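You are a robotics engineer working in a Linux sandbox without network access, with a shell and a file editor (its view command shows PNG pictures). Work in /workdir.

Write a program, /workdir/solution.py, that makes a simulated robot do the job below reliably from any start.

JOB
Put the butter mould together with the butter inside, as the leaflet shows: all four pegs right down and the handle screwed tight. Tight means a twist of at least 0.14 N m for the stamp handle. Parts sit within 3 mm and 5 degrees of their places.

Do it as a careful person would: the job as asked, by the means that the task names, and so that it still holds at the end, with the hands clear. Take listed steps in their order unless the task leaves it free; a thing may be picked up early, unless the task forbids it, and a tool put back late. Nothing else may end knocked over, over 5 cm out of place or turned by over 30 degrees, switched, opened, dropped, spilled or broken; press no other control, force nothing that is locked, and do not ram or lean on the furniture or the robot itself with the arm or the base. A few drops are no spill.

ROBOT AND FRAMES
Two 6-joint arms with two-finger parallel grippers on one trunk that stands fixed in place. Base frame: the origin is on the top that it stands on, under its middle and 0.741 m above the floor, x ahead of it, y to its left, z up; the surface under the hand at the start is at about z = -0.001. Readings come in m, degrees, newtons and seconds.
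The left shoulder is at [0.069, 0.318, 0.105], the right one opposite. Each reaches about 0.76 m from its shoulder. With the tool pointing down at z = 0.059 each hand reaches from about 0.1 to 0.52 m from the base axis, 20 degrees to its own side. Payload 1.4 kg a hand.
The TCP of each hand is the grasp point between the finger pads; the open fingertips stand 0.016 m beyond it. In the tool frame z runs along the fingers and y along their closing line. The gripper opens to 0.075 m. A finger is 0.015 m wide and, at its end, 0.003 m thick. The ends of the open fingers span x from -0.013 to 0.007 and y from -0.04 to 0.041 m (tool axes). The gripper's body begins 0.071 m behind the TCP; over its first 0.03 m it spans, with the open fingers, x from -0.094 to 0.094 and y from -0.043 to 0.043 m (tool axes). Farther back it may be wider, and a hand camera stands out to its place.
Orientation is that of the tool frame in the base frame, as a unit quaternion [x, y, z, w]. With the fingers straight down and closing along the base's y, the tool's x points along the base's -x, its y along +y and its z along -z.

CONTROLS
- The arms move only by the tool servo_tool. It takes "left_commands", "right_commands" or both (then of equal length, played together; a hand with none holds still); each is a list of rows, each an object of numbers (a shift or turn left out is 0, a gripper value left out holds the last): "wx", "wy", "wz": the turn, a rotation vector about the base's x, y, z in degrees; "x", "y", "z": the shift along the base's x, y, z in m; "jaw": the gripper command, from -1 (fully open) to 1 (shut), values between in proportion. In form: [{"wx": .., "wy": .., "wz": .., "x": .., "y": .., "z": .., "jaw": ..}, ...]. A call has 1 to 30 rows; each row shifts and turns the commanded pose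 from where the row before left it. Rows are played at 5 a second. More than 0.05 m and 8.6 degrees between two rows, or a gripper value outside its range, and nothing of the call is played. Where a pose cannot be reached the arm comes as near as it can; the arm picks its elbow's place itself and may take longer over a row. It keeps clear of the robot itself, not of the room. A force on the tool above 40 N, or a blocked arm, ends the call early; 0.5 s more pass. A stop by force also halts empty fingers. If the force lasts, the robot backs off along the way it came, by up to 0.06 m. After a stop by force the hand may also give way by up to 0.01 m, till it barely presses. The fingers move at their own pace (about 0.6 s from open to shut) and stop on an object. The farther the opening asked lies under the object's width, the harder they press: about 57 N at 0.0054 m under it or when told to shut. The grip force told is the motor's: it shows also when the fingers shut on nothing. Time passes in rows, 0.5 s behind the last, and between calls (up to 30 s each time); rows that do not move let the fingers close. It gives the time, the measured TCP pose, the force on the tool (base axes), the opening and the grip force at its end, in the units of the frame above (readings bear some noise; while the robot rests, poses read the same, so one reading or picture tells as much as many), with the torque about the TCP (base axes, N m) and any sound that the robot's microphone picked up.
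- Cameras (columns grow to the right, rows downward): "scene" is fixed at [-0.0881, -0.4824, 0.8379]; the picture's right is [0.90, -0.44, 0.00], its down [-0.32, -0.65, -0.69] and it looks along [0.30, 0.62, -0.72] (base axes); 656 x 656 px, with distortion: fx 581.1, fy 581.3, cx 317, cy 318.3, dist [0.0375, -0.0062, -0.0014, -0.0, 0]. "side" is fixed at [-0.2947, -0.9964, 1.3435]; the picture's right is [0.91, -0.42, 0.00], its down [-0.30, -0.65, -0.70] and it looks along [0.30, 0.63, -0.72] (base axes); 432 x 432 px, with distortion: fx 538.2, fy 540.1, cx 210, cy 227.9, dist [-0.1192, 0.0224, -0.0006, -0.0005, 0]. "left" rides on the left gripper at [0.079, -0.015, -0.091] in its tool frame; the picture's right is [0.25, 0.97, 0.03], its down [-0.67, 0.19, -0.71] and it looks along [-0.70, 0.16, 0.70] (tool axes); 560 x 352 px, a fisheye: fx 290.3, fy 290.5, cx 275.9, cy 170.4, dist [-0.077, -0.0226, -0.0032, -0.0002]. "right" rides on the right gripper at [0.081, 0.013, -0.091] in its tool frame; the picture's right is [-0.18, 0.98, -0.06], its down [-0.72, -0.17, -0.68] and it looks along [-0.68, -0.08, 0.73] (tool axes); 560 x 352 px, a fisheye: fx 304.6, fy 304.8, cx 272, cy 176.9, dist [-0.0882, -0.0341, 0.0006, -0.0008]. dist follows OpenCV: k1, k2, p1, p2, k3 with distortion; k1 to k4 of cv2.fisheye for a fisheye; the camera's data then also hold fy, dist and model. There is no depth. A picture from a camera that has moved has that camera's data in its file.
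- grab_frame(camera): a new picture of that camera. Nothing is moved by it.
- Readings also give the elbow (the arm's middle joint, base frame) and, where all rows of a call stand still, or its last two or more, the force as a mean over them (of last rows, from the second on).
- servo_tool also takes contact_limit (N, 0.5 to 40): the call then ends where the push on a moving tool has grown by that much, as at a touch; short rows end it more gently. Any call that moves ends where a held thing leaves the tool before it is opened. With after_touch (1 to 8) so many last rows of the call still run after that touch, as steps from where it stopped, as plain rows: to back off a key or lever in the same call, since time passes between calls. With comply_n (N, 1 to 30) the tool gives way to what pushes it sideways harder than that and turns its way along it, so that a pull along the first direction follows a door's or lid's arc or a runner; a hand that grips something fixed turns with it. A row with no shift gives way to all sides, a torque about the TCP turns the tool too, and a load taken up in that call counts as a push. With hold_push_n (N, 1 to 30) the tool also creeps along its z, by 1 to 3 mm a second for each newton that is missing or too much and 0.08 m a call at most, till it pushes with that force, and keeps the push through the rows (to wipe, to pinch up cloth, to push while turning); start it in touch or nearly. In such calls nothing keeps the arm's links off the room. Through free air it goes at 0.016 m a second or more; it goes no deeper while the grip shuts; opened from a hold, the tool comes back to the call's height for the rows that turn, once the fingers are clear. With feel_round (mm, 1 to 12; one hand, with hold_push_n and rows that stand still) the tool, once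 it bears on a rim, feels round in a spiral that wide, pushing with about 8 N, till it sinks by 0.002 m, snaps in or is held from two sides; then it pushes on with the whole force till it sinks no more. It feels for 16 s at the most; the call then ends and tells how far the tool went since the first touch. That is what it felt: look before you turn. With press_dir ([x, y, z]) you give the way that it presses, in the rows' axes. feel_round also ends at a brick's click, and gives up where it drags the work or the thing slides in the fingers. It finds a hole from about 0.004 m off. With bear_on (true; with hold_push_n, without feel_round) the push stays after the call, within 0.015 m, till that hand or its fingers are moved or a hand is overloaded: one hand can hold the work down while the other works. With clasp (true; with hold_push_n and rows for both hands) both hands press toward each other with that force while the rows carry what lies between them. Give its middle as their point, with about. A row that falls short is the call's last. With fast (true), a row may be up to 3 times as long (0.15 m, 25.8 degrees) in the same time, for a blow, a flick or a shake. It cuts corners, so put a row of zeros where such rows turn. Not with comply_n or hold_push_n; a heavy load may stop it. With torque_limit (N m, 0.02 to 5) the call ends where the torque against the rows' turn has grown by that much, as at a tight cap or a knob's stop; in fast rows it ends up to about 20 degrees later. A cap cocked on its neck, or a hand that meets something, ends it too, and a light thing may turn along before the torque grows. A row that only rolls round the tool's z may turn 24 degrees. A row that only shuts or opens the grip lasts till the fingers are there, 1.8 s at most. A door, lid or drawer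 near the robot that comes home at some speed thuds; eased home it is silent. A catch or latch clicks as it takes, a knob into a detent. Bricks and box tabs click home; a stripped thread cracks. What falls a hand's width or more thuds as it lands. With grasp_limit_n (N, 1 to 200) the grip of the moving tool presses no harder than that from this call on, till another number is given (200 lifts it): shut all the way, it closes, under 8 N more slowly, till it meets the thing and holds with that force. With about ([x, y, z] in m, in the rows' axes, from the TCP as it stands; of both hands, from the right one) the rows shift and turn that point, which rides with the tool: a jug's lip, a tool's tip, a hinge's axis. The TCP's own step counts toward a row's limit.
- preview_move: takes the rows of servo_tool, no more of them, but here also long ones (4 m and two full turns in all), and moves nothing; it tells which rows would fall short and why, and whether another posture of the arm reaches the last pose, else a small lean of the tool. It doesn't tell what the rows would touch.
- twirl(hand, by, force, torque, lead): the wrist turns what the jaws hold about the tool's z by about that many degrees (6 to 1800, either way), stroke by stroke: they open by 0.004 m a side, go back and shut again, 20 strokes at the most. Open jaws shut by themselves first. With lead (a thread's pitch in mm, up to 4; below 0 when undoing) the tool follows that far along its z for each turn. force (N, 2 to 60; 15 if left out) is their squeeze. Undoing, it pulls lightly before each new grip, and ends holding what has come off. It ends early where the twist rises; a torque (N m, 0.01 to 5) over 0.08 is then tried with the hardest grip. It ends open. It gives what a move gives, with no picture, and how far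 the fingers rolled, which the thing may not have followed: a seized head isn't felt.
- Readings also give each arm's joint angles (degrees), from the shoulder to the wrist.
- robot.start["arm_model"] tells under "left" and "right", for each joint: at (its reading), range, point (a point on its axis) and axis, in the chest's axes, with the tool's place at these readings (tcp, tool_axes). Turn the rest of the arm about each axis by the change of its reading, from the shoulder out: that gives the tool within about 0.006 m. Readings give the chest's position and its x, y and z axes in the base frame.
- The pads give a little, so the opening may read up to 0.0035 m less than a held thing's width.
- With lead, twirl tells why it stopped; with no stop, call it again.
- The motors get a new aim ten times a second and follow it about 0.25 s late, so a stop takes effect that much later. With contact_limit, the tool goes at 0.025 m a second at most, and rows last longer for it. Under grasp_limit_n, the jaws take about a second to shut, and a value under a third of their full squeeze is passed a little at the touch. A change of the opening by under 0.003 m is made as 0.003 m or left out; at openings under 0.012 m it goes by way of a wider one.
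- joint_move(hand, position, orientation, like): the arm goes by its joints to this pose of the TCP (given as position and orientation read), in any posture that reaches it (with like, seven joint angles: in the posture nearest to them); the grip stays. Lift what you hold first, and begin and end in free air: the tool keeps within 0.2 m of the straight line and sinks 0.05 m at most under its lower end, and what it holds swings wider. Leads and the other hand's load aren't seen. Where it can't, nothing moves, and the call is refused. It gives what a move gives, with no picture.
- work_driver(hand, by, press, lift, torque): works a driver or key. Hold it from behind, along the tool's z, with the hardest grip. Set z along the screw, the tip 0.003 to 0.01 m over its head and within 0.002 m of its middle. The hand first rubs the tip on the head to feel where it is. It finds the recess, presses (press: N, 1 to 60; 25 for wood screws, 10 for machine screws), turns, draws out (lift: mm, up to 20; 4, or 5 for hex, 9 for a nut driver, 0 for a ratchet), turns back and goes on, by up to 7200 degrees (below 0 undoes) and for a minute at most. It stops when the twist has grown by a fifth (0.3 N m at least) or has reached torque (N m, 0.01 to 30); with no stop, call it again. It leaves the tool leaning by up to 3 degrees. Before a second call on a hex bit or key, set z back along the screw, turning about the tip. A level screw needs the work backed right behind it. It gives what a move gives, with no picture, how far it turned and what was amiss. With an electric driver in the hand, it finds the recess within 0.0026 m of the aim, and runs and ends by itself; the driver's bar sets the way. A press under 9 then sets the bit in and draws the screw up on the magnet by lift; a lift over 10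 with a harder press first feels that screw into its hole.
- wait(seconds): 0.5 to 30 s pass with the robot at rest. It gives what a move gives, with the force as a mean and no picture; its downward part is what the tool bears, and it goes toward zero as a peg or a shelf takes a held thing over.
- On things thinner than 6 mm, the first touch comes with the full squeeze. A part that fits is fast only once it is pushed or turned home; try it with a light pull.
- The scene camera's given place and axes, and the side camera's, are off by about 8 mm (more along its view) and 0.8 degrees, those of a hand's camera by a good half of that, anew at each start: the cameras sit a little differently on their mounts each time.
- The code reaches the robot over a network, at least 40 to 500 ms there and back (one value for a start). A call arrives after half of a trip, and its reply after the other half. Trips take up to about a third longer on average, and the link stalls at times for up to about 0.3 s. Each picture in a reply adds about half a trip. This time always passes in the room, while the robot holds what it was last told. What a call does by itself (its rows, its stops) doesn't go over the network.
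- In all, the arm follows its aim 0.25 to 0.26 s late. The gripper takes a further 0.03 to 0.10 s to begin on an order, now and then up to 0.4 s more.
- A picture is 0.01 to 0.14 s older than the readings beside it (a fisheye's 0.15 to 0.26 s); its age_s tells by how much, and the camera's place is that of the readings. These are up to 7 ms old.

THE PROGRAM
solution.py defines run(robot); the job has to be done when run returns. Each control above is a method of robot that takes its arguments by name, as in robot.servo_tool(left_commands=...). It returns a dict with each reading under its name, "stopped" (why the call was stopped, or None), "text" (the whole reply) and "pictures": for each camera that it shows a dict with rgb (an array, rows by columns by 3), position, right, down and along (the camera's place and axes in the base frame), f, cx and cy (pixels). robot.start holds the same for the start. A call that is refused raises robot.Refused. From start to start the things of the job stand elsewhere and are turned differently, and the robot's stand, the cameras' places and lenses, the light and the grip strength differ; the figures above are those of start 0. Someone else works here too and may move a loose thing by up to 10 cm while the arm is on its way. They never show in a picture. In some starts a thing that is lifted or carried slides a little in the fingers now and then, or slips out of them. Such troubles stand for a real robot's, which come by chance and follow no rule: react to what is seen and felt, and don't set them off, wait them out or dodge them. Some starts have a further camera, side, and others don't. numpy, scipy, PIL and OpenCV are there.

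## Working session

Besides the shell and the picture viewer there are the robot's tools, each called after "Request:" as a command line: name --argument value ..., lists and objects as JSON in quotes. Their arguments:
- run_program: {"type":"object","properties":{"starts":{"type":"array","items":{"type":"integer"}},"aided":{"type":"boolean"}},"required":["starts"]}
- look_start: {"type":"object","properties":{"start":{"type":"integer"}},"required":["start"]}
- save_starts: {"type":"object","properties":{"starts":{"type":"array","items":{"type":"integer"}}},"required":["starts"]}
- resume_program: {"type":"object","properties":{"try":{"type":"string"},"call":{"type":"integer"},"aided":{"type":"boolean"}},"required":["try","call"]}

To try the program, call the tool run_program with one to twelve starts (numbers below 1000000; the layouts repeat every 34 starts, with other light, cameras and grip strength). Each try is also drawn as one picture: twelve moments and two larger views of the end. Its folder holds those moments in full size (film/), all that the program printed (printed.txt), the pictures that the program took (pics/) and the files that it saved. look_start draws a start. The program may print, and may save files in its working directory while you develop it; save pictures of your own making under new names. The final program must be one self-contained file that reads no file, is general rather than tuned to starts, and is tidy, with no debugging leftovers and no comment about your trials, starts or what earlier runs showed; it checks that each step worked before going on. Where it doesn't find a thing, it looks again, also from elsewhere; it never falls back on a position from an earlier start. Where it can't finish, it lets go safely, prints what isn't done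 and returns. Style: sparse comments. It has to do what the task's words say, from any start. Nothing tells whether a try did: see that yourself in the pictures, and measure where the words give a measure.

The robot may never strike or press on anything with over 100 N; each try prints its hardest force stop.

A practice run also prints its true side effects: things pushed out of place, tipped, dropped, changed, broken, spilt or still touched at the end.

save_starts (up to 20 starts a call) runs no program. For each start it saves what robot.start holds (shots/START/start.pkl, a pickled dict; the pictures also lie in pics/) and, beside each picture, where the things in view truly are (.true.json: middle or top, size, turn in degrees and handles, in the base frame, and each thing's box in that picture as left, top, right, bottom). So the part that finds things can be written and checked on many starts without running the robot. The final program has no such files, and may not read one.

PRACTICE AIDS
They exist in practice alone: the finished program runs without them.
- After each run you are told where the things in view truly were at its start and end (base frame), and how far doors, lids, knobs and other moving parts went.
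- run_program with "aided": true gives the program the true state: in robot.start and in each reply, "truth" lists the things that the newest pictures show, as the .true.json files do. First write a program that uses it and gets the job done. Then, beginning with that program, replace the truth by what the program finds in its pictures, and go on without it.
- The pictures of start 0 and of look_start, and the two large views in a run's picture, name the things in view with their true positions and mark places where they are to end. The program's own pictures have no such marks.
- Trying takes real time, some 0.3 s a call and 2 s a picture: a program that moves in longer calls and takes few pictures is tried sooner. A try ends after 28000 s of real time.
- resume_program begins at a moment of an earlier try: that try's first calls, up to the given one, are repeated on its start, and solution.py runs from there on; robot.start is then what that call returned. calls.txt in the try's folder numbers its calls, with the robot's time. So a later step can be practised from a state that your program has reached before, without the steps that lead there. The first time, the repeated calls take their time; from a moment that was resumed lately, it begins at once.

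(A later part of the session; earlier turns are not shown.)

```bash
cd /workdir && head -c 29000 src/m_job.py
```

```text
# ---------------------------------------------------------------- the job

PARTS = 2 * PLATES + 4 * ("peg",) + ("butter", "stamp", "handle")
TRIES = 1.5 * np.array([(0, 0), (1, 0), (-1, 0), (0, 1), (0, -1), (2, 0), (-2, 0)])  # aims along and across the view
PITCH, THREAD = 1.75, 2160  # the stud takes six turns
STRIDE = 6  # degrees between the poses of a stroke
TIGHT = 0.25  # N m beyond the running torque


class Job(Planner):
    def __init__(self, robot):
        super().__init__(robot)
        self.seats, self.tight = [], False

    def pick(self, arm, part, grasp):
        """Grips a part. Tells whether it did, which it does not where the part has moved."""
        width = HANDLING[part.kind].width(grasp)

        def tool(up=0.0):
            return lifted(part.world() @ grasp, up)

        def stays(wide, limit):
            before = part.centre()
            match = self.look(arm, part.root(), wide)
            log("part %.2f/%d c%.2f" % (match.support(part), match.nodes[part].count, match.colour(part)), error(part))  #DEV
            if match.support(part) < 0.3:
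                part.rest(None, part.world())
                raise Lost(part)
            return norm(part.centre() - before) < limit

        self.make_way(arm)
        above = ((apply(part.world(), part.shape.points) - tool()[:3, 3]) @ upward(tool())).max() + 28
        self.travel(arm, arm.reach(tool(above + 20)))
        if not stays(True, 15):
            return False
        arm.line(tool(above))
        if not stays(False, 6):
            return False
        goal = tool()
        opening = max([min(width + extra, 75) for extra in (26, 18, 12, 8)],
                      key=lambda w: min(self.clearance(arm, arm.solve(goal)[None], w, [part])[0], (w - width) / 2))
        arm.open(opening)
        if arm.line(goal):
            arm.settle(goal, (1.2, 0.7, 1.2, 1, 1.5, 1), PAD, goal[:3, :3], 5)
        if norm(offset(arm.world(), goal)) > 9:
            self.withdraw(arm)
            raise Lost(part.root())
        if part.kind == "butter":
            arm.grip_softly(HANDLING["butter"].size[0])
        else:
            arm.grip()
        log("gripped %.1f" % arm.width, arm.reply[arm.hand + "_grasp_force"], offset(arm.world(), goal))  #DEV
        if not min(width, 52) - 5 < arm.width < width + 3:
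            arm.open(max(opening, arm.width + 8))
            self.withdraw(arm)
            raise Lost(part.root())
        part.rest(arm, twist(offset(arm.world(), goal) * (1, 0, 1, 0, 1, 0)) @ inv(grasp), IN_HAND)
        arm.held, arm.grasp, arm.load = part, grasp, HANDLING[part.kind].weight
        return True

    @staticmethod
    def withdraw(arm):
        arm.line(lifted(arm.world(), 42), 5)
        arm.open()

    def fetch(self, seat):
        """Takes up a part for a seat, by a grasp that brings it there or to a stopover."""
        parts = [seat.part] if seat.part else [t for t in self.things if t.kind == seat.kind and t.root() is not self.board]
        cost, grasp, arm, part = min(((*self.direct(p, p.world(), seat), p) for p in parts), key=lambda option: option[0])
        place, seated = seat, seat.part and seat.entered()
        if cost > 10 or seated:
            choices = {a: self.grasps(a, part, part.world()) for a in self.tuned}
            other = (np.inf,) if seated else self.stopover(part, choices, seat)
            if other[0] < 1.5 * cost - (6 if seat.fall else 14):
                cost, grasp, arm, place = other
            elif seated or not np.isfinite(cost):
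                options = [(c, g, a) for a in choices for g, c in zip(*choices[a]) if seated or edgewise(g)]
                if not options:
                    raise Trouble(f"no hand can take the {seat.kind}")
                cost, grasp, arm = min(options, key=lambda option: option[0])
        log("PLAN", part.kind, arm.hand, "tilt %.0f cost %.1f" % (np.arctan2(-grasp[2, 0], -grasp[2, 2]) / RAD, cost), "direct" if place is seat else place.T[:3, 3])  #DEV
        if self.pick(arm, part, grasp):
            seat.part, seat.via = part, place
            if not seated:
                arm.line(pose(Z * (HANDLING[part.kind].draw + 15)) @ arm.world(), 4, False)

    def hand_over(self, giver, seat):
        """A plate that was picked up by its edges is held out, and the other hand takes it by its faces."""
        posture, grasp = self.meeting(giver, seat)
        log("MEET", posture, inv(giver.held.T)[:3, 3], grasp[:3, 3])  #DEV
        self.make_way(giver)
        self.travel(giver, posture)
        giver.step(np.zeros(6))
        self.look(giver, None)
        if self.pick(self.other(giver), giver.held, grasp):
            giver.held, giver.load = None, 0.0
            giver.open()
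            giver.line(giver.world() @ pose(-Z * 45))
            self.park(giver)

    def feel_board(self, arm, seat):
        """Sets the held part down on the board for a moment, since the pictures tell its height too roughly."""
        for _ in range(2):
            arm.step(arm.dip(seat.part.T[:3, 3], max(seat.miss()[2] + 3.5, 1)))
        arm.step(np.zeros(6))
        self.look(arm, seat.root)
        lowest = apply(seat.part.world(), seat.part.shape.points)[:, 2].min() - seat.T[2, 3]
        seat.bias[2] = np.clip(lowest, -1.5, 3.5) + 1
        log("felt", lowest.round(1), seat.miss(), error(seat.part, seat))  #DEV

    def enter(self, arm, seat):
        """Brings the held part a little way into its seat."""
        part, way = seat.part, seat.way
        hover = seat.tool(way * (seat.rim + 7))
        top = max([apply(t.world(), t.shape.points)[:, 2].max() for t in self.family(seat.root)], default=0)
        self.make_way(arm)
        self.travel(arm, arm.reach(pose(Z * max(top + 20 - apply(hover, arm.cargo())[:, 2].min(), 20)) @ hover))
        self.look(arm, seat.root, True)
        if norm(offset(hover, seat.tool(way * (seat.rim + 7)))[:3]) > 5:
            return False
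        arm.line(seat.tool(way * (seat.rim + 7) + 3 * (1 - way[2]) * Z))
        if not seat.base:
            return True
        if way[2]:
            self.look(arm, seat.root)
        else:
            self.feel_board(arm, seat)
        sight = (part.world() - arm.world() @ arm.mount)[:3, 3] @ seat.frame()[:3, :3]
        across, dips, drift = unit(np.cross(way, sight)), part.kind not in PLATES, np.zeros(3)
        for trial in TRIES @ (np.cross(across, way), across) * (0.4 if seat.fall else 1):
            trial[2] = max(trial[2], -0.4)
            for last in (False, True):
                tip, start = part.T[:3, 3], seat.tool(way * (seat.rim + 3) + trial)
                if dips:
                    start = arm.place(arm.solve(seat.tool(way * (seat.rim - 0.5) + trial - drift)) + arm.dip(tip, -3.5))
                arm.settle(start, np.multiply(seat.aim, 1 if last else 2), tip, seat.frame()[:3, :3], 8 if last else 3)
                if not last:
                    self.look(arm, seat.root)
                log("settled", seat.miss(), "" if last else error(part, seat))  #DEV
            for _ in range(2):
                if dips:
                    arm.step(arm.dip(tip, seat.out() - seat.rim + (10 if seat.fall else 6)))
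                else:
                    arm.push(seat.tool(way * (seat.rim - 6) + trial), 12, 1 if way[2] else 4)
                if seat.entered() or seat.out() > seat.rim - 1:
                    break
            strayed = seat.miss()[:3] - way * seat.out() - trial - seat.bias
            drift = (drift + 0.5 * strayed * (abs(strayed) > 0.5)).clip(-1.5, 1.5)
            self.look(arm, seat.root)
            log("pecked", seat.miss(), strayed, arm.reply[arm.hand + "_force"], error(part, seat))  #DEV
            snagged = seat.snagged()
            if seat.entered() and not snagged:
                return True
            arm.line(seat.tool(way * (seat.rim + 5 + 8 * snagged)), 3, False)
            if snagged:
                return False
        raise Trouble(f"the {part.kind} does not go into its place")

    def put(self, arm, seat):
        """Takes the held part to its seat and lets go."""
        part, way = seat.part, seat.way
        opening = max(HANDLING[part.kind].size[0], arm.width) + 9
        if not (seat.base and seat.entered()) and not self.enter(arm, seat):
            return
        if seat.fall:
            heights = np.arange(22, seat.fall + 6, 2)
            room = self.clearance(arm, arm.solve(np.array([seat.tool(Z * h) for h in heights])), opening)
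            part.rest(arm, part.T, IN_HAND * (0.08, 0.08, 0.08, 0.08, 1, 0.08))  # the walls hide too much of it
            if not self.hover(arm, seat, heights[np.minimum(room, 3).argmax()]):
                part.rest(arm, part.T, 2 * IN_HAND)
                arm.line(seat.tool(Z * (seat.rim + 13)), 3, False)
                return
        elif way[2]:
            outward = X * np.sign(seat.T[0, 3])
            for pull in (0, 1.5, 3):
                arm.push(seat.tool(outward * pull - seat.beyond * way), 9, 1)
                log("pushed", seat.miss())  #DEV
                if seat.out() < 2.5 or part.kind != "peg":
                    break
                arm.line(seat.tool(outward * (pull + 1.5) + Z * (seat.out() + 2)), 3, False)
        else:
            arm.push(seat.tool(-0.2 * Z - seat.beyond * way, 0.8 * np.cross(Z, way)), 8, 4)
            log("pushed", seat.miss())  #DEV
        self.release(arm, seat, opening)

    def hover(self, arm, seat, height):
        """Centres the held part over its seat. Tells whether it hangs free."""
        arm.line(seat.tool(Z * height), 3, False)
        for _ in range(4):
            self.look(arm, seat.root, not seat.fall)
            log("hover", seat.miss(), error(seat.part, seat))  #DEV
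            if seat.snagged():
                return False
            before = arm.q
            arm.settle(seat.tool(Z * height), seat.aim, apply(seat.part.T, 15 * Z), seat.frame()[:3, :3], 5)
            if abs(arm.q - before).max() < 0.5:
                break
        log("hovered", seat.miss())  #DEV
        return True

    def release(self, arm, seat, opening):
        part, way = seat.part, seat.way
        arm.step(np.zeros(6))
        out = seat.out()
        shift = (seat.miss()[:3] - way * out) * (1, 1, 0) + way * out * (out > 1.5 and not seat.fall)
        arm.let_go()
        part.rest(seat.base, seat.T, seat.spread)
        part.T = pose(shift) @ seat.T
        arm.open(opening)
        self.withdraw(arm)
        if seat.base:
            self.inspect(seat, arm)

    def inspect(self, seat, arm=None):
        """Notes whether the part is seen to sit right. If not, it gets a second and a third look from elsewhere."""
        part = seat.part
        for again in (not arm, True, True):
            if again:
                arm = self.face(part.centre(), 200) or arm or self.tuned[0]
            match = self.look(arm, self.board, True, {part: np.maximum(seat.spread, (1.5, 1.5, 1.5, 1.5, 1.5, 0))})
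            seen = match.support(part) > (0.62 if seat.fall else 0.5)
            seat.filled = seen and (abs(seat.miss()) < seat.allowed).all()
            log("RESULT", part.kind, seat.filled, "%.2f/%d c%.2f" % (match.support(part), match.nodes[part].count, match.colour(part)), seat.miss(), error(part, seat))  #DEV
            if seat.filled:
                return
        if not seen:
            part.rest(None, part.world())
            self.seek(part)

    def deliver(self, arm, seat):
        """Takes the held part to where it is bound, or to a place on the table if its grasp does not allow that."""
        def turned(place):
            return place and self.carry(arm, part, inv(part.T)[None], np.zeros(1), place)[2]

        part = arm.held
        for T in (part.T, inv(arm.grasp)):
            if turned(seat.via) is None:
                part.rest(arm, T, part.spread if T is part.T else IN_HAND / 100)
                seat.via = self.stopover(part, {arm: (inv(T)[None], np.zeros(1))}, seat)[3]
        if not seat.via:
            raise Trouble(f"the {part.kind} cannot be put anywhere")
        part.rest(arm, part.T @ inv(turned(seat.via)), part.spread)
        self.put(arm, seat.via)

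    def fill(self, seat):
        """Takes the next step toward filling a seat. Tells whether it is filled."""
        arm = next((a for a in self.arms if a.held), None)
        checkpoint(self, "held" if arm else seat.kind)  #DEV
        if not arm:
            if not seat.filled:
                self.fetch(seat)
        elif seat.entered():
            self.put(arm, seat)
        elif edgewise(arm.grasp):
            self.hand_over(arm, seat)
        else:
            self.deliver(arm, seat)
        return seat.filled

    def insist(self, step, seat):
        """Repeats a step until it has worked, finding again what gets lost on the way."""
        lost, troubles = None, []
        for _ in range(20):
            try:
                if lost and lost is seat.part and norm(seat.miss()[:2]) < 6 and seat.out() < seat.rim + 10:
                    lost.rest(seat.base, seat.T, seat.spread)
                    self.inspect(seat)
                elif lost:
                    self.seek(lost)
                lost = None
                if step(seat):
                    return
            except Lost as trouble:
                lost = None if isinstance(trouble.thing.parent, Arm) else trouble.thing
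                log("LOST", trouble.thing.kind)  #DEV
            except Trouble as trouble:
                log("TROUBLE", trouble)  #DEV
                troubles.append(trouble)
                if len(troubles) == 3:
                    raise
        raise Trouble(f"the {seat.kind} does not stay in its place")

    def arc(self, handle, stroke, lead=0.0):
        """Tool poses round the handle's ball, over the middle of the mould."""
        height = handle.world()[2, 3] + 33
        return np.array([pose(apply(self.board.T, Z * (height - lead * k * STRIDE / 360))) @ grasp
                         for k, grasp in enumerate(stroke)])

    def come_to(self, handle):
        """Puts open fingers round the handle. Gives the arm and the grasps through which it can turn."""
        options = []
        for arm, tilt in itertools.product(self.tuned, (0, -4, -8, -14)):
            ahead = self.board.centre() - FOOT[arm.hand]
            grasps = [turn(Z * (heading(ahead) + a)) @ turn(Y * tilt) @ pose(6 * Z, DOWN) for a in range(102, -103, -STRIDE)]
            able = self.strains(arm, handle, self.arc(handle, grasps), [0 * Z, -10 * Z], 48) < 2
            for good, run in itertools.groupby(zip(grasps, able), lambda item: item[1]):
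                stroke = [grasp for grasp, _ in run]
                if good and len(stroke) > 5:
                    options.append((len(stroke) - norm(ahead) / 30 + tilt / 3, arm, stroke))
        if not options:
            raise Trouble("no hand can turn the handle")
        _, arm, stroke = max(options, key=lambda option: option[0])
        middle = [stroke[len(stroke) // 2]]
        log("STROKE", arm.hand, len(stroke), round(angle(-Z, stroke[0][:3, 2])))  #DEV
        self.make_way(arm)
        self.travel(arm, arm.reach(pose(Z * 45) @ self.arc(handle, middle)[0]))
        self.look(arm, self.board, True)
        arm.open(48)
        arm.line(self.arc(handle, middle)[0])
        return arm, stroke

    def take_handle(self, arm, handle, grasp, force):
        if self.look(arm, self.board, True).support(handle) < 0.4:
            raise Trouble("the handle is off its stud")
        arm.settle(self.arc(handle, [grasp])[0], (1, 1, 1.5, 1.5, 1.5, 5), tries=4)
        arm.grip(force)
        if abs(arm.width - 32.5) > 4:
            arm.open(48)
            raise Trouble("the handle is not between the fingers")

    def screw(self, seat):
        """Turns the handle down in strokes, the last ones slowly, until it is tight."""
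        handle, rolled, running = seat.part, 0, [0.07]
        handle.spread = (0.5, 0.5, 5, 1, 1, 0)
        arm, stroke = self.come_to(handle)
        span = STRIDE * (len(stroke) - 1)
        for _ in range(2 * THREAD // span):
            now = abs(arm.solve(self.arc(handle, stroke))[:, 5] - arm.q[5]).argmin()
            arm.follow(arm.reach(self.arc(handle, stroke[now::-1])), 35)
            force, pace = (40, 9) if rolled + span > THREAD - 100 or seat.out() < -7.5 else (18, 35)
            self.take_handle(arm, handle, stroke[0], force)
            turning = arm.follow(arm.reach(self.arc(handle, stroke, PITCH)), pace, False, torque_limit=0.12)
            rolled += span
            log("stroke", pace, turning, arm.torque, seat.out().round(1), seat.base.T[:3, 3], error(handle))  #DEV
            if turning and arm.torque < np.median(running) + 0.12:
                running.append(arm.torque)
            elif self.tighten(arm, np.median(running) + TIGHT) and seat.out() < -5:
                arm.step(np.zeros(6))
                arm.open(48)
                self.withdraw(arm)
                return True
            arm.open(48)
        raise Trouble("the handle does not get tight")

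    @staticmethod
    def tighten(arm, torque):
        """Leads the last joint ever farther while the others keep the hand over the stud. Tells whether it held."""
        start, urge = arm.world(), np.zeros(6)
        for _ in range(16):
            if arm.torque > torque:
                return True
            rolled = offset(start, arm.world())[5]
            arm.follow([arm.solve(start @ turn(Z * (rolled + 1)))], 6, False, urge)
            urge[5] -= 0.5 * (offset(start, arm.world())[5] < rolled + 0.8 and urge[5] > -3)
            log("tighten", arm.torque, offset(start, arm.world()), urge[5])  #DEV
        return False

    def straighten(self, seat):
        """Tightening may leave the stamp askew. It is then lifted by the handle and set down in the middle."""
        stamp, handle = seat.part, self.seats[-1].part
        self.inspect(seat)
        if seat.filled and norm(seat.miss()[:2]) < 1.5 and abs(seat.miss()[5]) < 2.8:
            return True
        arm, stroke = self.come_to(handle)
        self.take_handle(arm, handle, stroke[len(stroke) // 2], 40)
        T = inv(arm.world()) @ stamp.world()
        stamp.rest(arm, pose(-Y * T[1, 3]) @ T, 1.5 * IN_HAND)
        arm.held, arm.load = stamp, HANDLING["stamp"].weight
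        self.hover(arm, seat, 3)
        arm.step(arm.dip(stamp.T[:3, 3], seat.out()))
        self.release(arm, seat, 48)
        return False

    def review(self):
        """How far each part is off its place, by three views of the mould."""
        misses = []
        for _ in range(3):
            arm = self.face(self.board.centre() + Z * 45, 215) or self.tuned[0]
            self.look(arm, self.board, True, {s.part: (0.5, 0.5, 2, 1, 1, 0) for s in self.seats if s.kind == "peg"})
            misses.append([seat.miss() for seat in self.seats])
            log("CREEP", np.array(misses[-1])[:4, 0], *[error(s.part, s)[5:].split("]")[0].split()[:2] for s in self.seats[:4]])  #DEV
        return np.median(misses, 0)

    def close_up(self, end):
        """The frame creeps in its play. Where it stands out, the end piece is pushed home again."""
        misses = self.review()
        for k in (2, 3, 2):
            end = self.seats[k]
            if max(misses[[0, 1, k], :3] @ end.way) > 1.9:
                end.filled, end.beyond, end.bias = False, 1.5, 0.6 * Z
                with contextlib.suppress(Trouble):
                    self.insist(self.fill, end)
                misses = self.review()
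        for seat, miss in zip(self.seats[:8], misses):
            seat.filled = norm(miss[:3]) < 3 and norm(miss[3:5]) < 5
        return True

    def leaflet(self):
        """Where the parts belong, in the leaflet's order."""
        board = self.board
        sides = [Seat("long side", board, pose((0, s * 36.7, 20))) for s in SIGNS]
        yield from sides
        for s in SIGNS:
            end = Seat("end piece", board, flat(s * 61, 0, 20, 90), s * X)
            end.rim += max(s * side.part.T[0, 3] for side in sides)
            yield end
        yield from (Seat("peg", side.part, pose((s * 75.6, 0, 14))) for s in SIGNS for side in sides)
        yield Seat("butter", board, pose(Z * 30))
        stamp = Seat("stamp", board, pose(Z * 74))
        yield stamp
        yield Seat("handle", stamp.part, pose(Z * 26.5))

    def work(self):
        self.survey()
        for seat in self.leaflet():
            self.seats.append(seat)
            if resumed(self, seat):  #DEV
                continue  #DEV
            self.insist(self.fill, seat)
        checkpoint(self, "screw")  #DEV
        self.insist(self.screw, self.seats[-1])
        self.tight = True
        self.insist(self.straighten, self.seats[-2])
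        self.insist(self.close_up, self.seats[2])

    def stand_back(self):
        """Sets down what is still held and takes the hands clear."""
        for arm in sorted(self.arms, key=lambda a: not a.held):
            with contextlib.suppress(Trouble, self.robot.Refused):
                if arm.held and not any(seat.part is arm.held and seat.entered() for seat in self.seats):
                    self.set_aside(arm)
            with contextlib.suppress(Trouble, self.robot.Refused):
                if arm.held:
                    arm.let_go()
                if arm.width < 70:
                    arm.open(arm.width + 9)
                    self.withdraw(arm)
                self.park(arm)

    def set_aside(self, arm):
        """Lowers the held part, as it hangs, on to a free spot of the table."""
        for spot in self.free_spots(arm.held):
            tool = flat(*spot, heading(spot - FOOT[arm.hand]) - arm.q[0]) @ pose(R=arm.world()[:3, :3])
            tool[2, 3] = 1 - apply(tool, arm.cargo())[:, 2].min()
            if np.isfinite(self.strains(arm, arm.held, tool[None], [0 * Z, 20 * Z], arm.width + 9)[0]):
                self.travel(arm, arm.reach(pose(Z * 40) @ tool))
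                arm.line(tool)
                return

    def undone(self):
        missing = list(PARTS)
        for seat in self.seats:
            if seat.filled:
                missing.remove(seat.kind)
        return [f"{kind} not in its place" for kind in missing] + ["handle not tight"] * (not self.tight)


def run(robot):
    job = Job(robot)
    try:
        job.work()
    except (Trouble, robot.Refused) as trouble:
        print(f"Giving up: {trouble}.")
        log(traceback.format_exc())  #DEV
    job.stand_back()
    print(f"Not done: {', '.join(job.undone())}." if job.undone() else "The mould is together and the handle is tight.")
```

```bash
cd /workdir && cat src/i_survey.py src/k_plan.py
```

```text
# ---------------------------------------------------------------- looking round

TABLE = np.array([(x, y) for x in range(50, 810, 150) for y in range(-750, 760, 150)])
GROUND = np.mgrid[-200:900:12, -900:900:12, 0:1].T[0]
HAUNTS = np.array([(x, y, 15) for x in range(60, 620, 180) for y in range(-630, 640, 180)])
YAWS = {"leaflet": range(0, 360, 12), "board": range(0, 180, 10), "rack": range(0, 360, 10), "jar": [0],
        "peg holder": range(0, 180, 10), "handle": range(0, 360, 20), "peg": range(0, 360, 15)}
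FIXED, RAW, TUNED = (5, 0.5), (8, 3), (1.5, 0.4)  # how far off a camera's pose may be
WIDE, NARROW = (18, 10, 5, 3), (8, 4, 3)
IN_HAND = np.array([1.2, 0.4, 0.8, 0.7, 2, 0.7])

# The poses in which a part rests on a level face.
RESTS = {
    "long side": [pose()],
    "end piece": [pose()],
    "peg": [pose(Z * 7) @ turn(Y * 90) @ pose(-Z * 34)],
    "butter": [pose()],
    "stamp": [pose()],
    "handle": [pose(Z * 16.2) @ turn(Y * 85) @ pose(-Z * 25), pose()],
}


def fallen(kind):
    """The poses in which a part may have come to lie or lean, on the table or on something low."""
    poses = [turn(X * lean) for lean in (0, -30, 30, -62, 62, 90)] if kind in PLATES else RESTS[kind]
    return [pose(Z * (height - apply(T, SHAPES[kind].points)[:, 2].min())) @ T for T in poses for height in (0, 21)]


def assemblage(kind):
    """A thing as it rests on the table, with what it holds."""
    root = Thing(kind, pose())
    if kind == "rack":
        return [root] + [Thing(plate, pose((0, y, 10)), root, (4, 0.6, 0.3, 2, 0.3, 0.7)) for plate, y, _ in SLOTS]
    if kind == "peg holder":
        return [root] + [Thing("peg", pose((x, 0, 6)), root, (0.7, 0.7, 0.3, 1.2, 1.2, 0)) for x in (-69, -23, 23, 69)]
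    return [root]


def around(point):
    return point[:2] + np.array(list(itertools.product((-65, 65), repeat=2)))


def leeway(root, shift, yaw):
    """A loose part may lie askew on something; the trays stand level."""
    return level(shift, yaw, min(shift, 3) * (root.kind in RESTS))


class Lookout(Scene):
    def __init__(self, robot):
        super().__init__(robot)
        self.tuned = []
        self.board = None
        balls = [arm.balls(arm.q[None], arm.width) for arm in self.arms]
        rings = [ring(r + 20, 0) + c for centres, radii in balls for c, r in zip(centres[0], radii)]
        self.ground = np.vstack(rings + [ring(125, 0) + foot for foot in FOOT.values()])[:, :2]

    def doubt(self, view):
        return FIXED if not view.arm else TUNED if view.arm in self.tuned else RAW

    def make_way(self, arm):
        if not self.other(arm).held:
            self.park(self.other(arm))

    def note_table(self, view):
        """Widens the known part of the table by what a view shows. Beyond it there may be a wall."""
        share, inside = view.picture.sample(paint_shares(view)["table"].astype(np.float32), apply(inv(view.eye()), GROUND))
        seen = inside & (share > 0.7) & (unit(view.eye()[:3, 3] - GROUND)[..., 2] > 0.3)
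        self.ground = np.vstack([self.ground, GROUND[cv2.erode(seen.astype(np.uint8), np.ones((3, 3))) > 0, :2]])
        self.walls = ConvexHull(self.ground).equations
        return view

    def sweep(self):
        """Pictures of the whole table, from high above it and from the fixed cameras."""
        def roomy(q):
            return self.clearance(arm, q[None], 75)[0] > 10

        views = []
        for camera, data in self.robot.start["pictures"].items():
            self.note_table(View(data, self.arms, next((a for a in self.arms if a.hand == camera), None)))
        for arm in self.arms:
            arm.parking = TUCKED + arm.q * (1, 0, 0, 0, 0, 1)
            arm.follow([arm.parking])
            self.note_table(self.view(arm.hand))
        for arm in self.arms:
            for swing, width in ((-65, 75), (-25, 8), (15, 75), (55, 30)):
                postures = TUCKED + arm.outward * np.array([(swing - less, 0, 0, 0, 30, -90) for less in (0, 15, 30)])
                for q in list(filter(roomy, postures))[:1]:
                    arm.open(width)
                    self.travel(arm, q)
                    views.append(self.note_table(self.view(arm.hand)))
            arm.open()
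            arm.parking = next(filter(roomy, TUCKED + np.outer(range(65, -11, -15), np.eye(6)[0]) * arm.outward), arm.parking)
            log("parking", arm.parking, len(views))  #DEV
            self.park(arm)
        return views + [self.note_table(self.view(camera)) for camera in self.robot.start["pictures"] if camera not in HANDS]

    def fit_mount(self, arm, views):
        """Corrects the hand camera's place by where it sees the fingers."""
        def tools(mount, reaches):
            for view in views:
                nodes = gripper(Node(None, inv(mount), spread=(4, 0.2)), view.width, traced=True)
                fit(view.picture, nodes, reaches)
                yield nodes[2].support + nodes[3].support, nodes[0]

        best = max(tools(arm.mount, (30, 20, 10, 5, 3)), key=lambda item: item[0])[1].T
        shifts = [offset(best, tool.T) for _, tool in tools(inv(best), (5, 3, 3))]
        arm.mount = inv(best @ twist(np.median(shifts, 0)))

    def face(self, point, near):
        """Turns a hand's camera on a point from a new place. Gives the arm, or None."""
        for arm in sorted(self.tuned or self.arms, key=lambda a: (not a.held, norm(FOOT[a.hand] - point))):
            self.make_way(arm)
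            if not arm.held and arm.width < 70:
                arm.open()
            for q in sorted(self.viewpoints(arm, point, near, 12), key=lambda q: abs(norm(q - arm.q) - 40)):
                if self.route(arm, q, 40) is not None:
                    self.travel(arm, q, 40)
                    return arm
        return None

    def glimpse(self, point, near):
        arm = self.face(point, near)
        return [self.view(arm.hand)] if arm else []

    def find(self, views, family, spots, least, yaws=None, rests=None):
        """Moves the family to where the views show it best. Tells whether they do."""
        root, others = family[0], [t for t in self.things if t not in family]
        before, leads = root.T, []
        for view, root.T in itertools.product(views, rests or RESTS.get(root.kind, [before])):
            found = proposals(view, family, others, spots, yaws or YAWS.get(root.kind, range(0, 180, 12)))
            leads += [(score, move @ root.T, view) for score, move in found[:3]]
        root.T, best = before, None
        spreads = {**dict.fromkeys(family), root: level(15, 8, 10) if rests else leeway(root, 15, 8)}
        top = (0, 0)  #DEV
        for score, T, view in sorted(leads, key=lambda lead: -lead[0])[:12]:
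            match = Match(view, others + family, spreads, self.doubt(view), (14, 8, 5, 3), {root: T})
            top = max(top, (score, match.support(*family)), key=sum)  #DEV
            if score + match.support(*family) > least:
                least, best = score + match.support(*family), match
        if best:
            best.accept()
        log("find", root.kind, bool(best), "%.2f+%.2f" % top, root.centre(), best and best.view.arm and best.view.arm.hand, error(root))  #DEV
        return best is not None

    def confirm(self, family, **options):
        """Tells whether a closer view shows the family at the same place."""
        root = family[0]
        for _ in range(2):
            before = root.centre()
            views = self.glimpse(before, 190 + root.shape.radius)
            if self.find(views, family, [before[:2]], 1.2, **options) and norm(root.centre() - before) < 35:
                return True
        return False

    def hunt(self, family, points, **options):
        """Looks at one point after the other until the family is found."""
        return any(self.find(self.glimpse(point, 250 + family[0].shape.radius), family, around(point), 1.2, **options)
                   and self.confirm(family, **options) for point in points)

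    def seek(self, root):
        """Finds a thing again that was moved or has fallen."""
        last = root.centre() * (1, 1, 0) + Z * 20
        points = [last] * 3 + sorted(HAUNTS, key=lambda point: norm(point - last))
        options = dict(rests=fallen(root.kind)) if root.kind in RESTS else dict(yaws=range(-40, 41, 8))
        if not self.hunt(self.family(root), points, **options):
            raise Trouble(f"the {root.kind} is not to be found")

    def discover(self, views, kind):
        family = assemblage(kind)
        if not (self.find(views, family, TABLE, 1.15) and self.confirm(family) or self.hunt(family, sorted(HAUNTS, key=norm) * 2)):
            raise Trouble(f"the {kind} is not to be found")
        self.things += family
        return family[0]

    def tune(self, arm):
        """Learns the arm's errors from views of the board."""
        board, known = self.board, self.board.T
        self.make_way(arm)
        postures = self.viewpoints(arm, board.centre(), 235, 300)
        sightings, used = [], []
        for _ in range(min(24, len(postures))):
            apart = norm((postures[:, None] - (used or [np.median(postures, 0)])) / (1, 1, 1, 1, 1, 2.5)).min(1)
            used.append(postures[apart.argmax() if used else apart.argmin()])
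            path = self.route(arm, used[-1], 50)
            if path is None or not arm.follow(path):
                continue
            view = self.view(arm.hand)
            match = Match(view, self.things, {board: None}, (12, 4), (40, 25, 12, 6, 3, 3)[min(len(sightings), 2):])
            if match.support(board) < 0.65:
                before = board.centre()
                if not self.find([view], [board], around(before), 1.35, range(-40, 41, 8)):
                    continue
                if norm(board.centre() - before) > 15:
                    sightings = []
                match = Match(view, self.things, {board: None}, (12, 4), (6, 3))
            scatter = match.slack.scatter + np.diag([0.4] * 3 + [0.15] * 3) ** 2
            sightings.append((view.read, view.way, inv(board.T) @ match.tool(), np.linalg.inv(np.linalg.cholesky(scatter))))
            placed, misfit = arm.calibrate(sightings, board.T, 25)
            log("tune", arm.hand, len(sightings), "sup %.2f misfit %.1f" % (match.support(board), misfit), placed[:3, 3], arm.errors[0])  #DEV
            if misfit > 6:
                sightings = sightings[-1:]
                placed, _ = arm.calibrate(sightings, board.T, 25)
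            board.T = placed
            if len(sightings) == 8:
                if self.tuned and norm(offset(known, placed)) < 14:
                    board.T, _ = arm.calibrate(sightings, known, 0.5)
                self.tuned.append(arm)
                return

    def survey(self):
        views = self.sweep()
        for arm in self.arms:
            self.fit_mount(arm, [view for view in views if view.arm is arm])
        for kind in ("leaflet", "jar", "tile"):
            family = assemblage(kind)
            self.things += family * self.find(views, family, TABLE, 1.25)
        behind = next((t.T[:2, 1] for t in self.things if t.kind == "leaflet"), X[:2])  # the leaflet has its back to the wall
        self.walls = self.walls[self.walls[:, :2] @ behind > 0.7]
        self.board = self.discover(views, "board")
        for arm in sorted(self.arms, key=lambda a: norm(FOOT[a.hand] - self.board.centre())):
            self.tune(arm)
        if not self.tuned:
            raise Trouble("no hand sees the board well enough")
        for thing in self.things[:-1]:
            self.find(views, [thing], [thing.centre()[:2]], 1.25)
        for kind in ("rack", "peg holder", "butter", "stamp", "handle"):
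            self.discover(views, kind)

    def look(self, arm, root, wide=False, loose=()):
        """Updates a thing, what stands on it and what the hand holds from a new picture."""
        view, family, held = self.view(arm.hand), self.family(root), arm.held
        spreads = {t: t.spread for t in family + self.family(held)}
        if root:
            spreads[root] = leeway(root, 6, 3) if wide else leeway(root, 1.5, 0.6)
        spreads.update(loose)
        match = Match(view, self.things, spreads, TUNED, WIDE if wide else NARROW)
        log("look", "%.2f" % match.support(*family), "slack", offset(pose(), match.slack.T), *["| %s %.2f/%d c%.2f %s" % (t.kind, match.support(t), match.nodes[t].count, match.colour(t), offset(t.T, match.pose(t))) for t in spreads if t is root or t is held or t in loose])  #DEV
        if root and match.support(*family) < 0.5:
            raise Lost(root)
        match.accept()
        arm.slack = view.slack
        if held and match.support(held) < 0.6:
            self.follow_slide(view, held, match.support(held))
        return match

    def follow_slide(self, view, part, support):
        """Looks for the held part at other places in the fingers."""
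        slides = [pose(PAD + (x, 0, z), rot(Y * tilt)) @ pose(-PAD) @ part.T
                  for x, z, tilt in itertools.product((0, -5, 5), (0, 6), (0, -12, 12))]
        best = max((Match(view, self.things, {part: IN_HAND * (3, 1, 4, 1, 3, 1)}, None, (12, 6, 3), {part: T})
                    for T in slides), key=lambda match: match.support(part))
        log("slide? %.2f -> %.2f" % (support, best.support(part)), offset(part.T, best.pose(part)))  #DEV
        if best.support(part) > max(support + 0.2, 0.55):
            part.rest(part.parent, best.pose(part), 1.5 * IN_HAND)


# ---------------------------------------------------------------- choosing a hand and a grasp

ASKEW = 100  # the cost of a grasp that is only good for moving a part to a better place


def holds(points, tilts, skews=(0,), cost=0):
    """Grasps at points of a part, the better points first, tilted about the closing line and skewed across it."""
    return [(point, skew, tilt, cost + rank / 2 + (point[0] / 45) ** 4 + abs(skew) / 3)
            for rank, point in enumerate(points) for skew in skews for tilt in tilts]


class Handling:
    """How a kind of part is taken. Grasps are tool poses in the part's frame; turns leave the part as it is."""

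    def __init__(self, size, weight, draw, options, step=180, symmetry=None, tilt=(0, 20), flip=None):
        self.size, self.weight, self.draw, self.symmetry = size, weight, draw, symmetry or step
        flips = [pose()] + ([pose(Z * flip, rot(X * 180))] if flip else [])
        self.turns = np.array([F @ turn(Z * a) for F in flips for a in range(0, 360, self.symmetry)])
        grasps, costs = [], []
        for F, a, (point, skew, lean, cost) in itertools.product(flips, range(0, 360, step), options):
            end_on = np.exp(-((lean + 42) / 16) ** 2) * (self.symmetry < 180)  # the camera looks along a round part
            grasps.append(F @ turn(Z * a) @ pose(point, rot(X * skew) @ rot(Y * lean) @ DOWN) @ pose(-PAD))
            costs.append(cost + ((lean - tilt[0]) / tilt[1]) ** 2 + 8 * end_on)
        self.grasps, self.costs = np.array(grasps), np.array(costs)

    def width(self, grasp):
        """The opening at which the fingers hold the part."""
        return np.round(self.size[0] * norm(grasp[..., :2, 1]) + self.size[1] * abs(grasp[..., 2, 1]))


EDGEWISE = (holds([(x, -4.5, 32) for x in (35, 10, 47, -25)], (0, 15, 30), [90], ASKEW)
            + holds([(x, -7, 32) for x in (35, 10, 47, -25)], (0, -20, -40), [90], ASKEW + 2))
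HANDLING = {
    "long side": Handling((14, 64), 0.8, 16, holds([(-18, 0, 44), (5, 0, 44), (30, 0, 44), (-44, 0, 48), (-66, 0, 36)],
                                                   range(-60, 41, 10)) + EDGEWISE, flip=64),
    "end piece": Handling((12, 64), 0.55, 16, holds([(-8, 0, 47), (-16, 0, 50), (4, 0, 48), (56, 0, 50), (-56, 0, 52)],
                                                    range(-60, 31, 10)) + EDGEWISE, flip=64),
    "peg": Handling((14, 0), 0.05, 34, holds([(0, 0, 60)], range(-60, 41, 10)) + holds([(6.3, 0, 57)], (50, 60), cost=3)
                    + holds([(-2.5, 0, 55)], (-50, -60, -68), cost=3) + holds([(4, 0, 50)], (90, 110, 130), cost=ASKEW)
                    + holds([(-4, 0, 50)], [-90], cost=ASKEW) + holds([(-6.3, 0, 50)], (-110, -130), cost=ASKEW), 30, tilt=(-8, 20)),
    "butter": Handling((52, 28), 2.2, 10, holds([(0, 0, 35)], range(-50, 31, 10))
                       + holds([(0, 0, 27)], range(-50, 31, 10), (-10, 10, -20, 20), ASKEW), tilt=(-10, 9)),
    "stamp": Handling((12, 0), 0.6, 10, holds([(0, 0, 26.5)], range(-50, 31, 10)), 30, 180, (0, 17)),
    "handle": Handling((34, 11), 0.2, 10, holds([(0, 0, 36)], range(-135, 136, 5))
                       + holds([(0, 0, 36)], range(-135, 136, 5), (-25, 25, -45, 45), ASKEW), 30, tilt=(0, 45)),
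}

# For each kind: how far out it meets the rim, how well it is aimed, how it may lie once seated, and how it has to.
FITS = {
    "long side": (11.5, (0.9, 0.5, 1.2, 1.5, 1, 0.4), (3, 0.7, 0.1, 0.3, 0.1, 0.6), (6, 2.5, 2, 3, 2, 2.5)),
    "end piece": (34, (1.5, 0.8, 0.5, 0.6, 1.5, 0.7), (3, 0.8, 0.1, 0.1, 0.3, 1.5), (2.5, 2.5, 2, 2, 3, 3)),
    "peg": (30, (0.5, 0.5, 1, 1.2, 1.2, 10), (0.5, 0.5, 0.2, 1, 1, 0), (2.5, 2.5, 2, 5, 5, 180)),
    "butter": (54, (0.6, 0.5, 2, 1, 1.2, 1), (1.5, 1.5, 0.2, 0.2, 0.2, 1.5), (6, 6, 4, 6, 5, 6)),
    "stamp": (10, (0.5, 0.6, 1.2, 1.5, 1.2, 0.5), (1.5, 1.5, 0.2, 0.3, 0.3, 2), (3.5, 3.5, 2.5, 4, 3, 4.5)),
    "handle": (5.5, (0.5, 0.5, 1, 1.5, 1.5, 10), (0.5, 0.5, 0.5, 1, 1, 0), (2.5, 2.5, 3, 6, 6, 180)),
    "table": (0, (4, 4, 2, 2, 2, 6), None, None),
}


class Seat:
    """A place for a kind of part on a base, or on the table. The part comes from the side that way points to."""

    def __init__(self, kind, base, T, way=Z, part=None):
        self.kind, self.base, self.T, self.way, self.part = kind, base, T, way, part
        self.rim, self.aim, self.spread, self.allowed = FITS[kind if base else "table"]
        self.root, self.via, self.filled = base and base.root(), self, False
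        self.bias = np.zeros(3)  # what touch has shown the pictures to be off by
        self.beyond = 2.5 if way[2] else 3.5  # how far past the seat a push is aimed
        self.fall = 40 if base and kind == "butter" else 0  # the fingers do not fit in beside the butter

    def frame(self):
        return self.base.world() if self.base else pose()

    def tool(self, shift, lean=0 * Z):
        return self.frame() @ pose(self.T[:3, 3] + self.bias + shift, rot(lean) @ self.T[:3, :3]) @ inv(self.part.T)

    def miss(self):
        T = inv(self.frame()) @ self.part.world()
        return np.r_[T[:3, 3] - self.T[:3, 3], rotvec(T[:3, :3] @ self.T[:3, :3].T)]

    def out(self):
        return self.miss()[:3] @ self.way

    def entered(self):
        aside = self.miss() - np.r_[self.way * self.out(), 0, 0, 0]
        twisted = HANDLING[self.kind].symmetry == 180 and abs(aside[5]) > 20
        return -8 < self.out() < max(self.rim - 3, 4) and norm(aside[:3]) < 7 and norm(aside[3:5]) < 12 and not twisted

    def snagged(self):
        """The butter tips in the fingers where an end of it meets the rim. The aim then shifts away from that end."""
        tipped = np.sign(self.miss()[4]) if self.fall and abs(self.miss()[4]) > 6 else 0
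        self.bias[0] = np.clip(self.bias[0] + 1.8 * tipped, -3.6, 3.6)
        return tipped != 0


def edgewise(grasp):
    return abs(grasp[..., 2, 1]) > 0.9


def upward(tool):
    """The steepest way along the pads."""
    return unit(Z - tool[..., :3, 1] * tool[..., 2:3, 1])


def lifted(tool, by):
    tool = tool.copy()
    tool[..., :3, 3] += by * upward(tool)
    return tool


class Planner(Lookout):
    def strains(self, arm, part, tools, shifts, opening, beside=None):
        """The cost of each tool pose, moved through these shifts; infinite where it cannot be done."""
        cost = np.zeros(len(tools))
        postures = [arm.solve(pose(shift) @ tools) for shift in shifts]
        for q in postures:
            spare = arm.spare(q)
            lean = (0.5 - spare[:, 3]).clip(0, 4)  # leaning the tool a little relieves the wrist
            spare = (spare + np.outer(lean, np.eye(6)[3])) / (6, 6, 6, 3, 10, 6)
            strain = ((2 - spare).clip(0) ** 2).sum(1) / 2 + (q[:, 4] / 45) ** 2 + 4 * lean
            cost += np.where(spare.min(1) > 0.15, strain, np.inf)
        beside = self.other(arm).parking if beside is None else beside
        for q, margin in zip(postures + [None], (0, 0, 10)):
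            able = np.isfinite(cost)
            if able.any():
                q = q[able] if not margin else arm.reach(lifted(tools[able], 60))
                room = self.clearance(arm, q, opening, [part], beside=beside) - margin
                cramped = (1 - arm.own_room(*arm.balls(q, opening)) / 25).clip(0) ** 2 * 8
                cost[able] += np.where(room > 0, (1 - room / 6).clip(0) ** 2 * 4 + cramped, np.inf)
        return cost / len(shifts)

    def grasps(self, arm, part, at, beside=None):
        """The different grasps by which an arm can take a part from a pose, and their costs."""
        how = HANDLING[part.kind]
        tools, openings = at @ how.grasps, how.width(how.grasps) + 8
        usable = (abs(tools[:, 2, 1]) < (0.72 if part.kind in PLATES else 0.35)) & (tools[:, 2, 2] < -0.3)
        cost = np.full(len(tools), np.inf)
        for opening in np.unique(openings[usable]):
            chosen = usable & (openings == opening)
            cost[chosen] = self.strains(arm, part, tools[chosen], [0 * Z, how.draw * Z], opening, beside)
        alike = (cost + how.costs).reshape(len(how.turns), -1)
        best = (alike.argmin(0) * alike.shape[1] + np.arange(alike.shape[1]))[np.isfinite(alike.min(0))]
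        return how.grasps[best], alike.ravel()[best]

    def carry(self, arm, part, grasps, costs, seat):
        """The cheapest way for one arm to bring a part to a seat: cost, grasp, the part's turn."""
        how, frame = HANDLING[part.kind], seat.frame()
        if not len(grasps):
            return np.inf, None, None
        tools = (frame @ seat.T @ how.turns[:, None] @ grasps).reshape(-1, 4, 4)
        shifts = np.outer((seat.fall, seat.rim + 4), frame[:3, :3] @ seat.way)
        cost = self.strains(arm, part, tools, shifts, how.size[0] + 6).reshape(len(how.turns), -1)
        cost = cost + (costs if seat.base else 0.3 * costs) + np.where(edgewise(grasps), np.inf, 0)
        turned, grasp = np.unravel_index(cost.argmin(), cost.shape)
        far = norm(FOOT[arm.hand] - tools[0, :3, 3])
        unsteady = far / 300 + (max(far - 380, 0) / 40) ** 2 * (seat.fall > 0)
        return cost.min() + unsteady, grasps[grasp], how.turns[turned]

    def direct(self, part, at, seat):
        """The cheapest way for either arm to bring a part from a pose to a seat: cost, grasp, arm."""
        options = [(*self.carry(arm, part, *self.grasps(arm, part, at), seat)[:2], arm) for arm in self.tuned]
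        cost, grasp, arm = min(options, key=lambda option: option[0])
        return cost if cost < ASKEW else np.inf, grasp, arm

    def free_spots(self, part, count=8):
        spots = np.mgrid[140:500:30, -330:331:30, 0:1].reshape(3, -1).T.astype(float)
        room = self.distance(spots + Z * 10, [part], table=False) - part.shape.radius
        room = np.min([room] + [norm((spots - foot)[:, :2]) - 170 for foot in (Z, *FOOT.values())], 0)
        merit = np.where(room > 8, np.minimum(room, 60) - norm(spots - (300, 0, 0)) / 8, -np.inf)
        for _ in range(count):
            if np.isfinite(merit.max()):
                yield spots[merit.argmax()]
                merit[norm(spots - spots[merit.argmax()]) < 85] = -np.inf

    def stopover(self, part, choices, seat):
        """The best place on the table for changing the grasp, given each arm's grasps: cost, grasp, arm, place."""
        best = np.inf, None, None, None
        for spot, rest in itertools.product(self.free_spots(part), RESTS[part.kind]):
            for yaw in range(0, HANDLING[part.kind].symmetry if rest[2, 2] > 0.9 else 360, 30):
                place = Seat(part.kind, None, flat(*spot, yaw) @ rest, part=part)
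                cost, grasp, arm = min(((*self.carry(arm, part, *hold, place)[:2], arm) for arm, hold in choices.items()),
                                       key=lambda option: option[0])
                if cost < best[0]:
                    cost += min(1.5 * self.direct(part, place.T, seat)[0], 60 + norm(spot - (300, 0, 0)) / 10)
                if cost < best[0]:
                    best = cost, grasp, arm, place
        return best

    def meeting(self, giver, seat):
        """The best posture in which to hold out a part to the other hand, and that hand's grasp."""
        part, taker, best = giver.held, self.other(giver), (np.inf, None, None)
        places = np.array([flat(x, y, 210, yaw) @ turn(X * lean) @ pose(-part.shape.centre) for x, y, yaw, lean in
                           itertools.product((230, 330), (-90, 0, 90), range(0, 360, 30), (0, -35, 35, 180, -145, 145))])
        postures = giver.solve(places @ inv(part.T))
        able = np.flatnonzero(giver.spare(postures).min(1) > 8)
        for k in able[self.clearance(giver, postures[able], 75, load=giver.cargo(), beside=taker.parking) > 35]:
            grasps, costs = self.grasps(taker, part, places[k], postures[k])
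            costs = costs + (postures[k, 4] / 45) ** 2
            if costs.min(initial=ASKEW) < min(best[0], ASKEW):
                onward = self.carry(taker, part, grasps, costs, seat)[:2], (costs.min() + 25, grasps[costs.argmin()])
                best = min([best] + [(*option, postures[k]) for option in onward], key=lambda option: option[0])
        if taker not in self.tuned or best[1] is None:
            raise Trouble(f"the {part.kind} cannot be set upright")
        return best[2], best[1]
```

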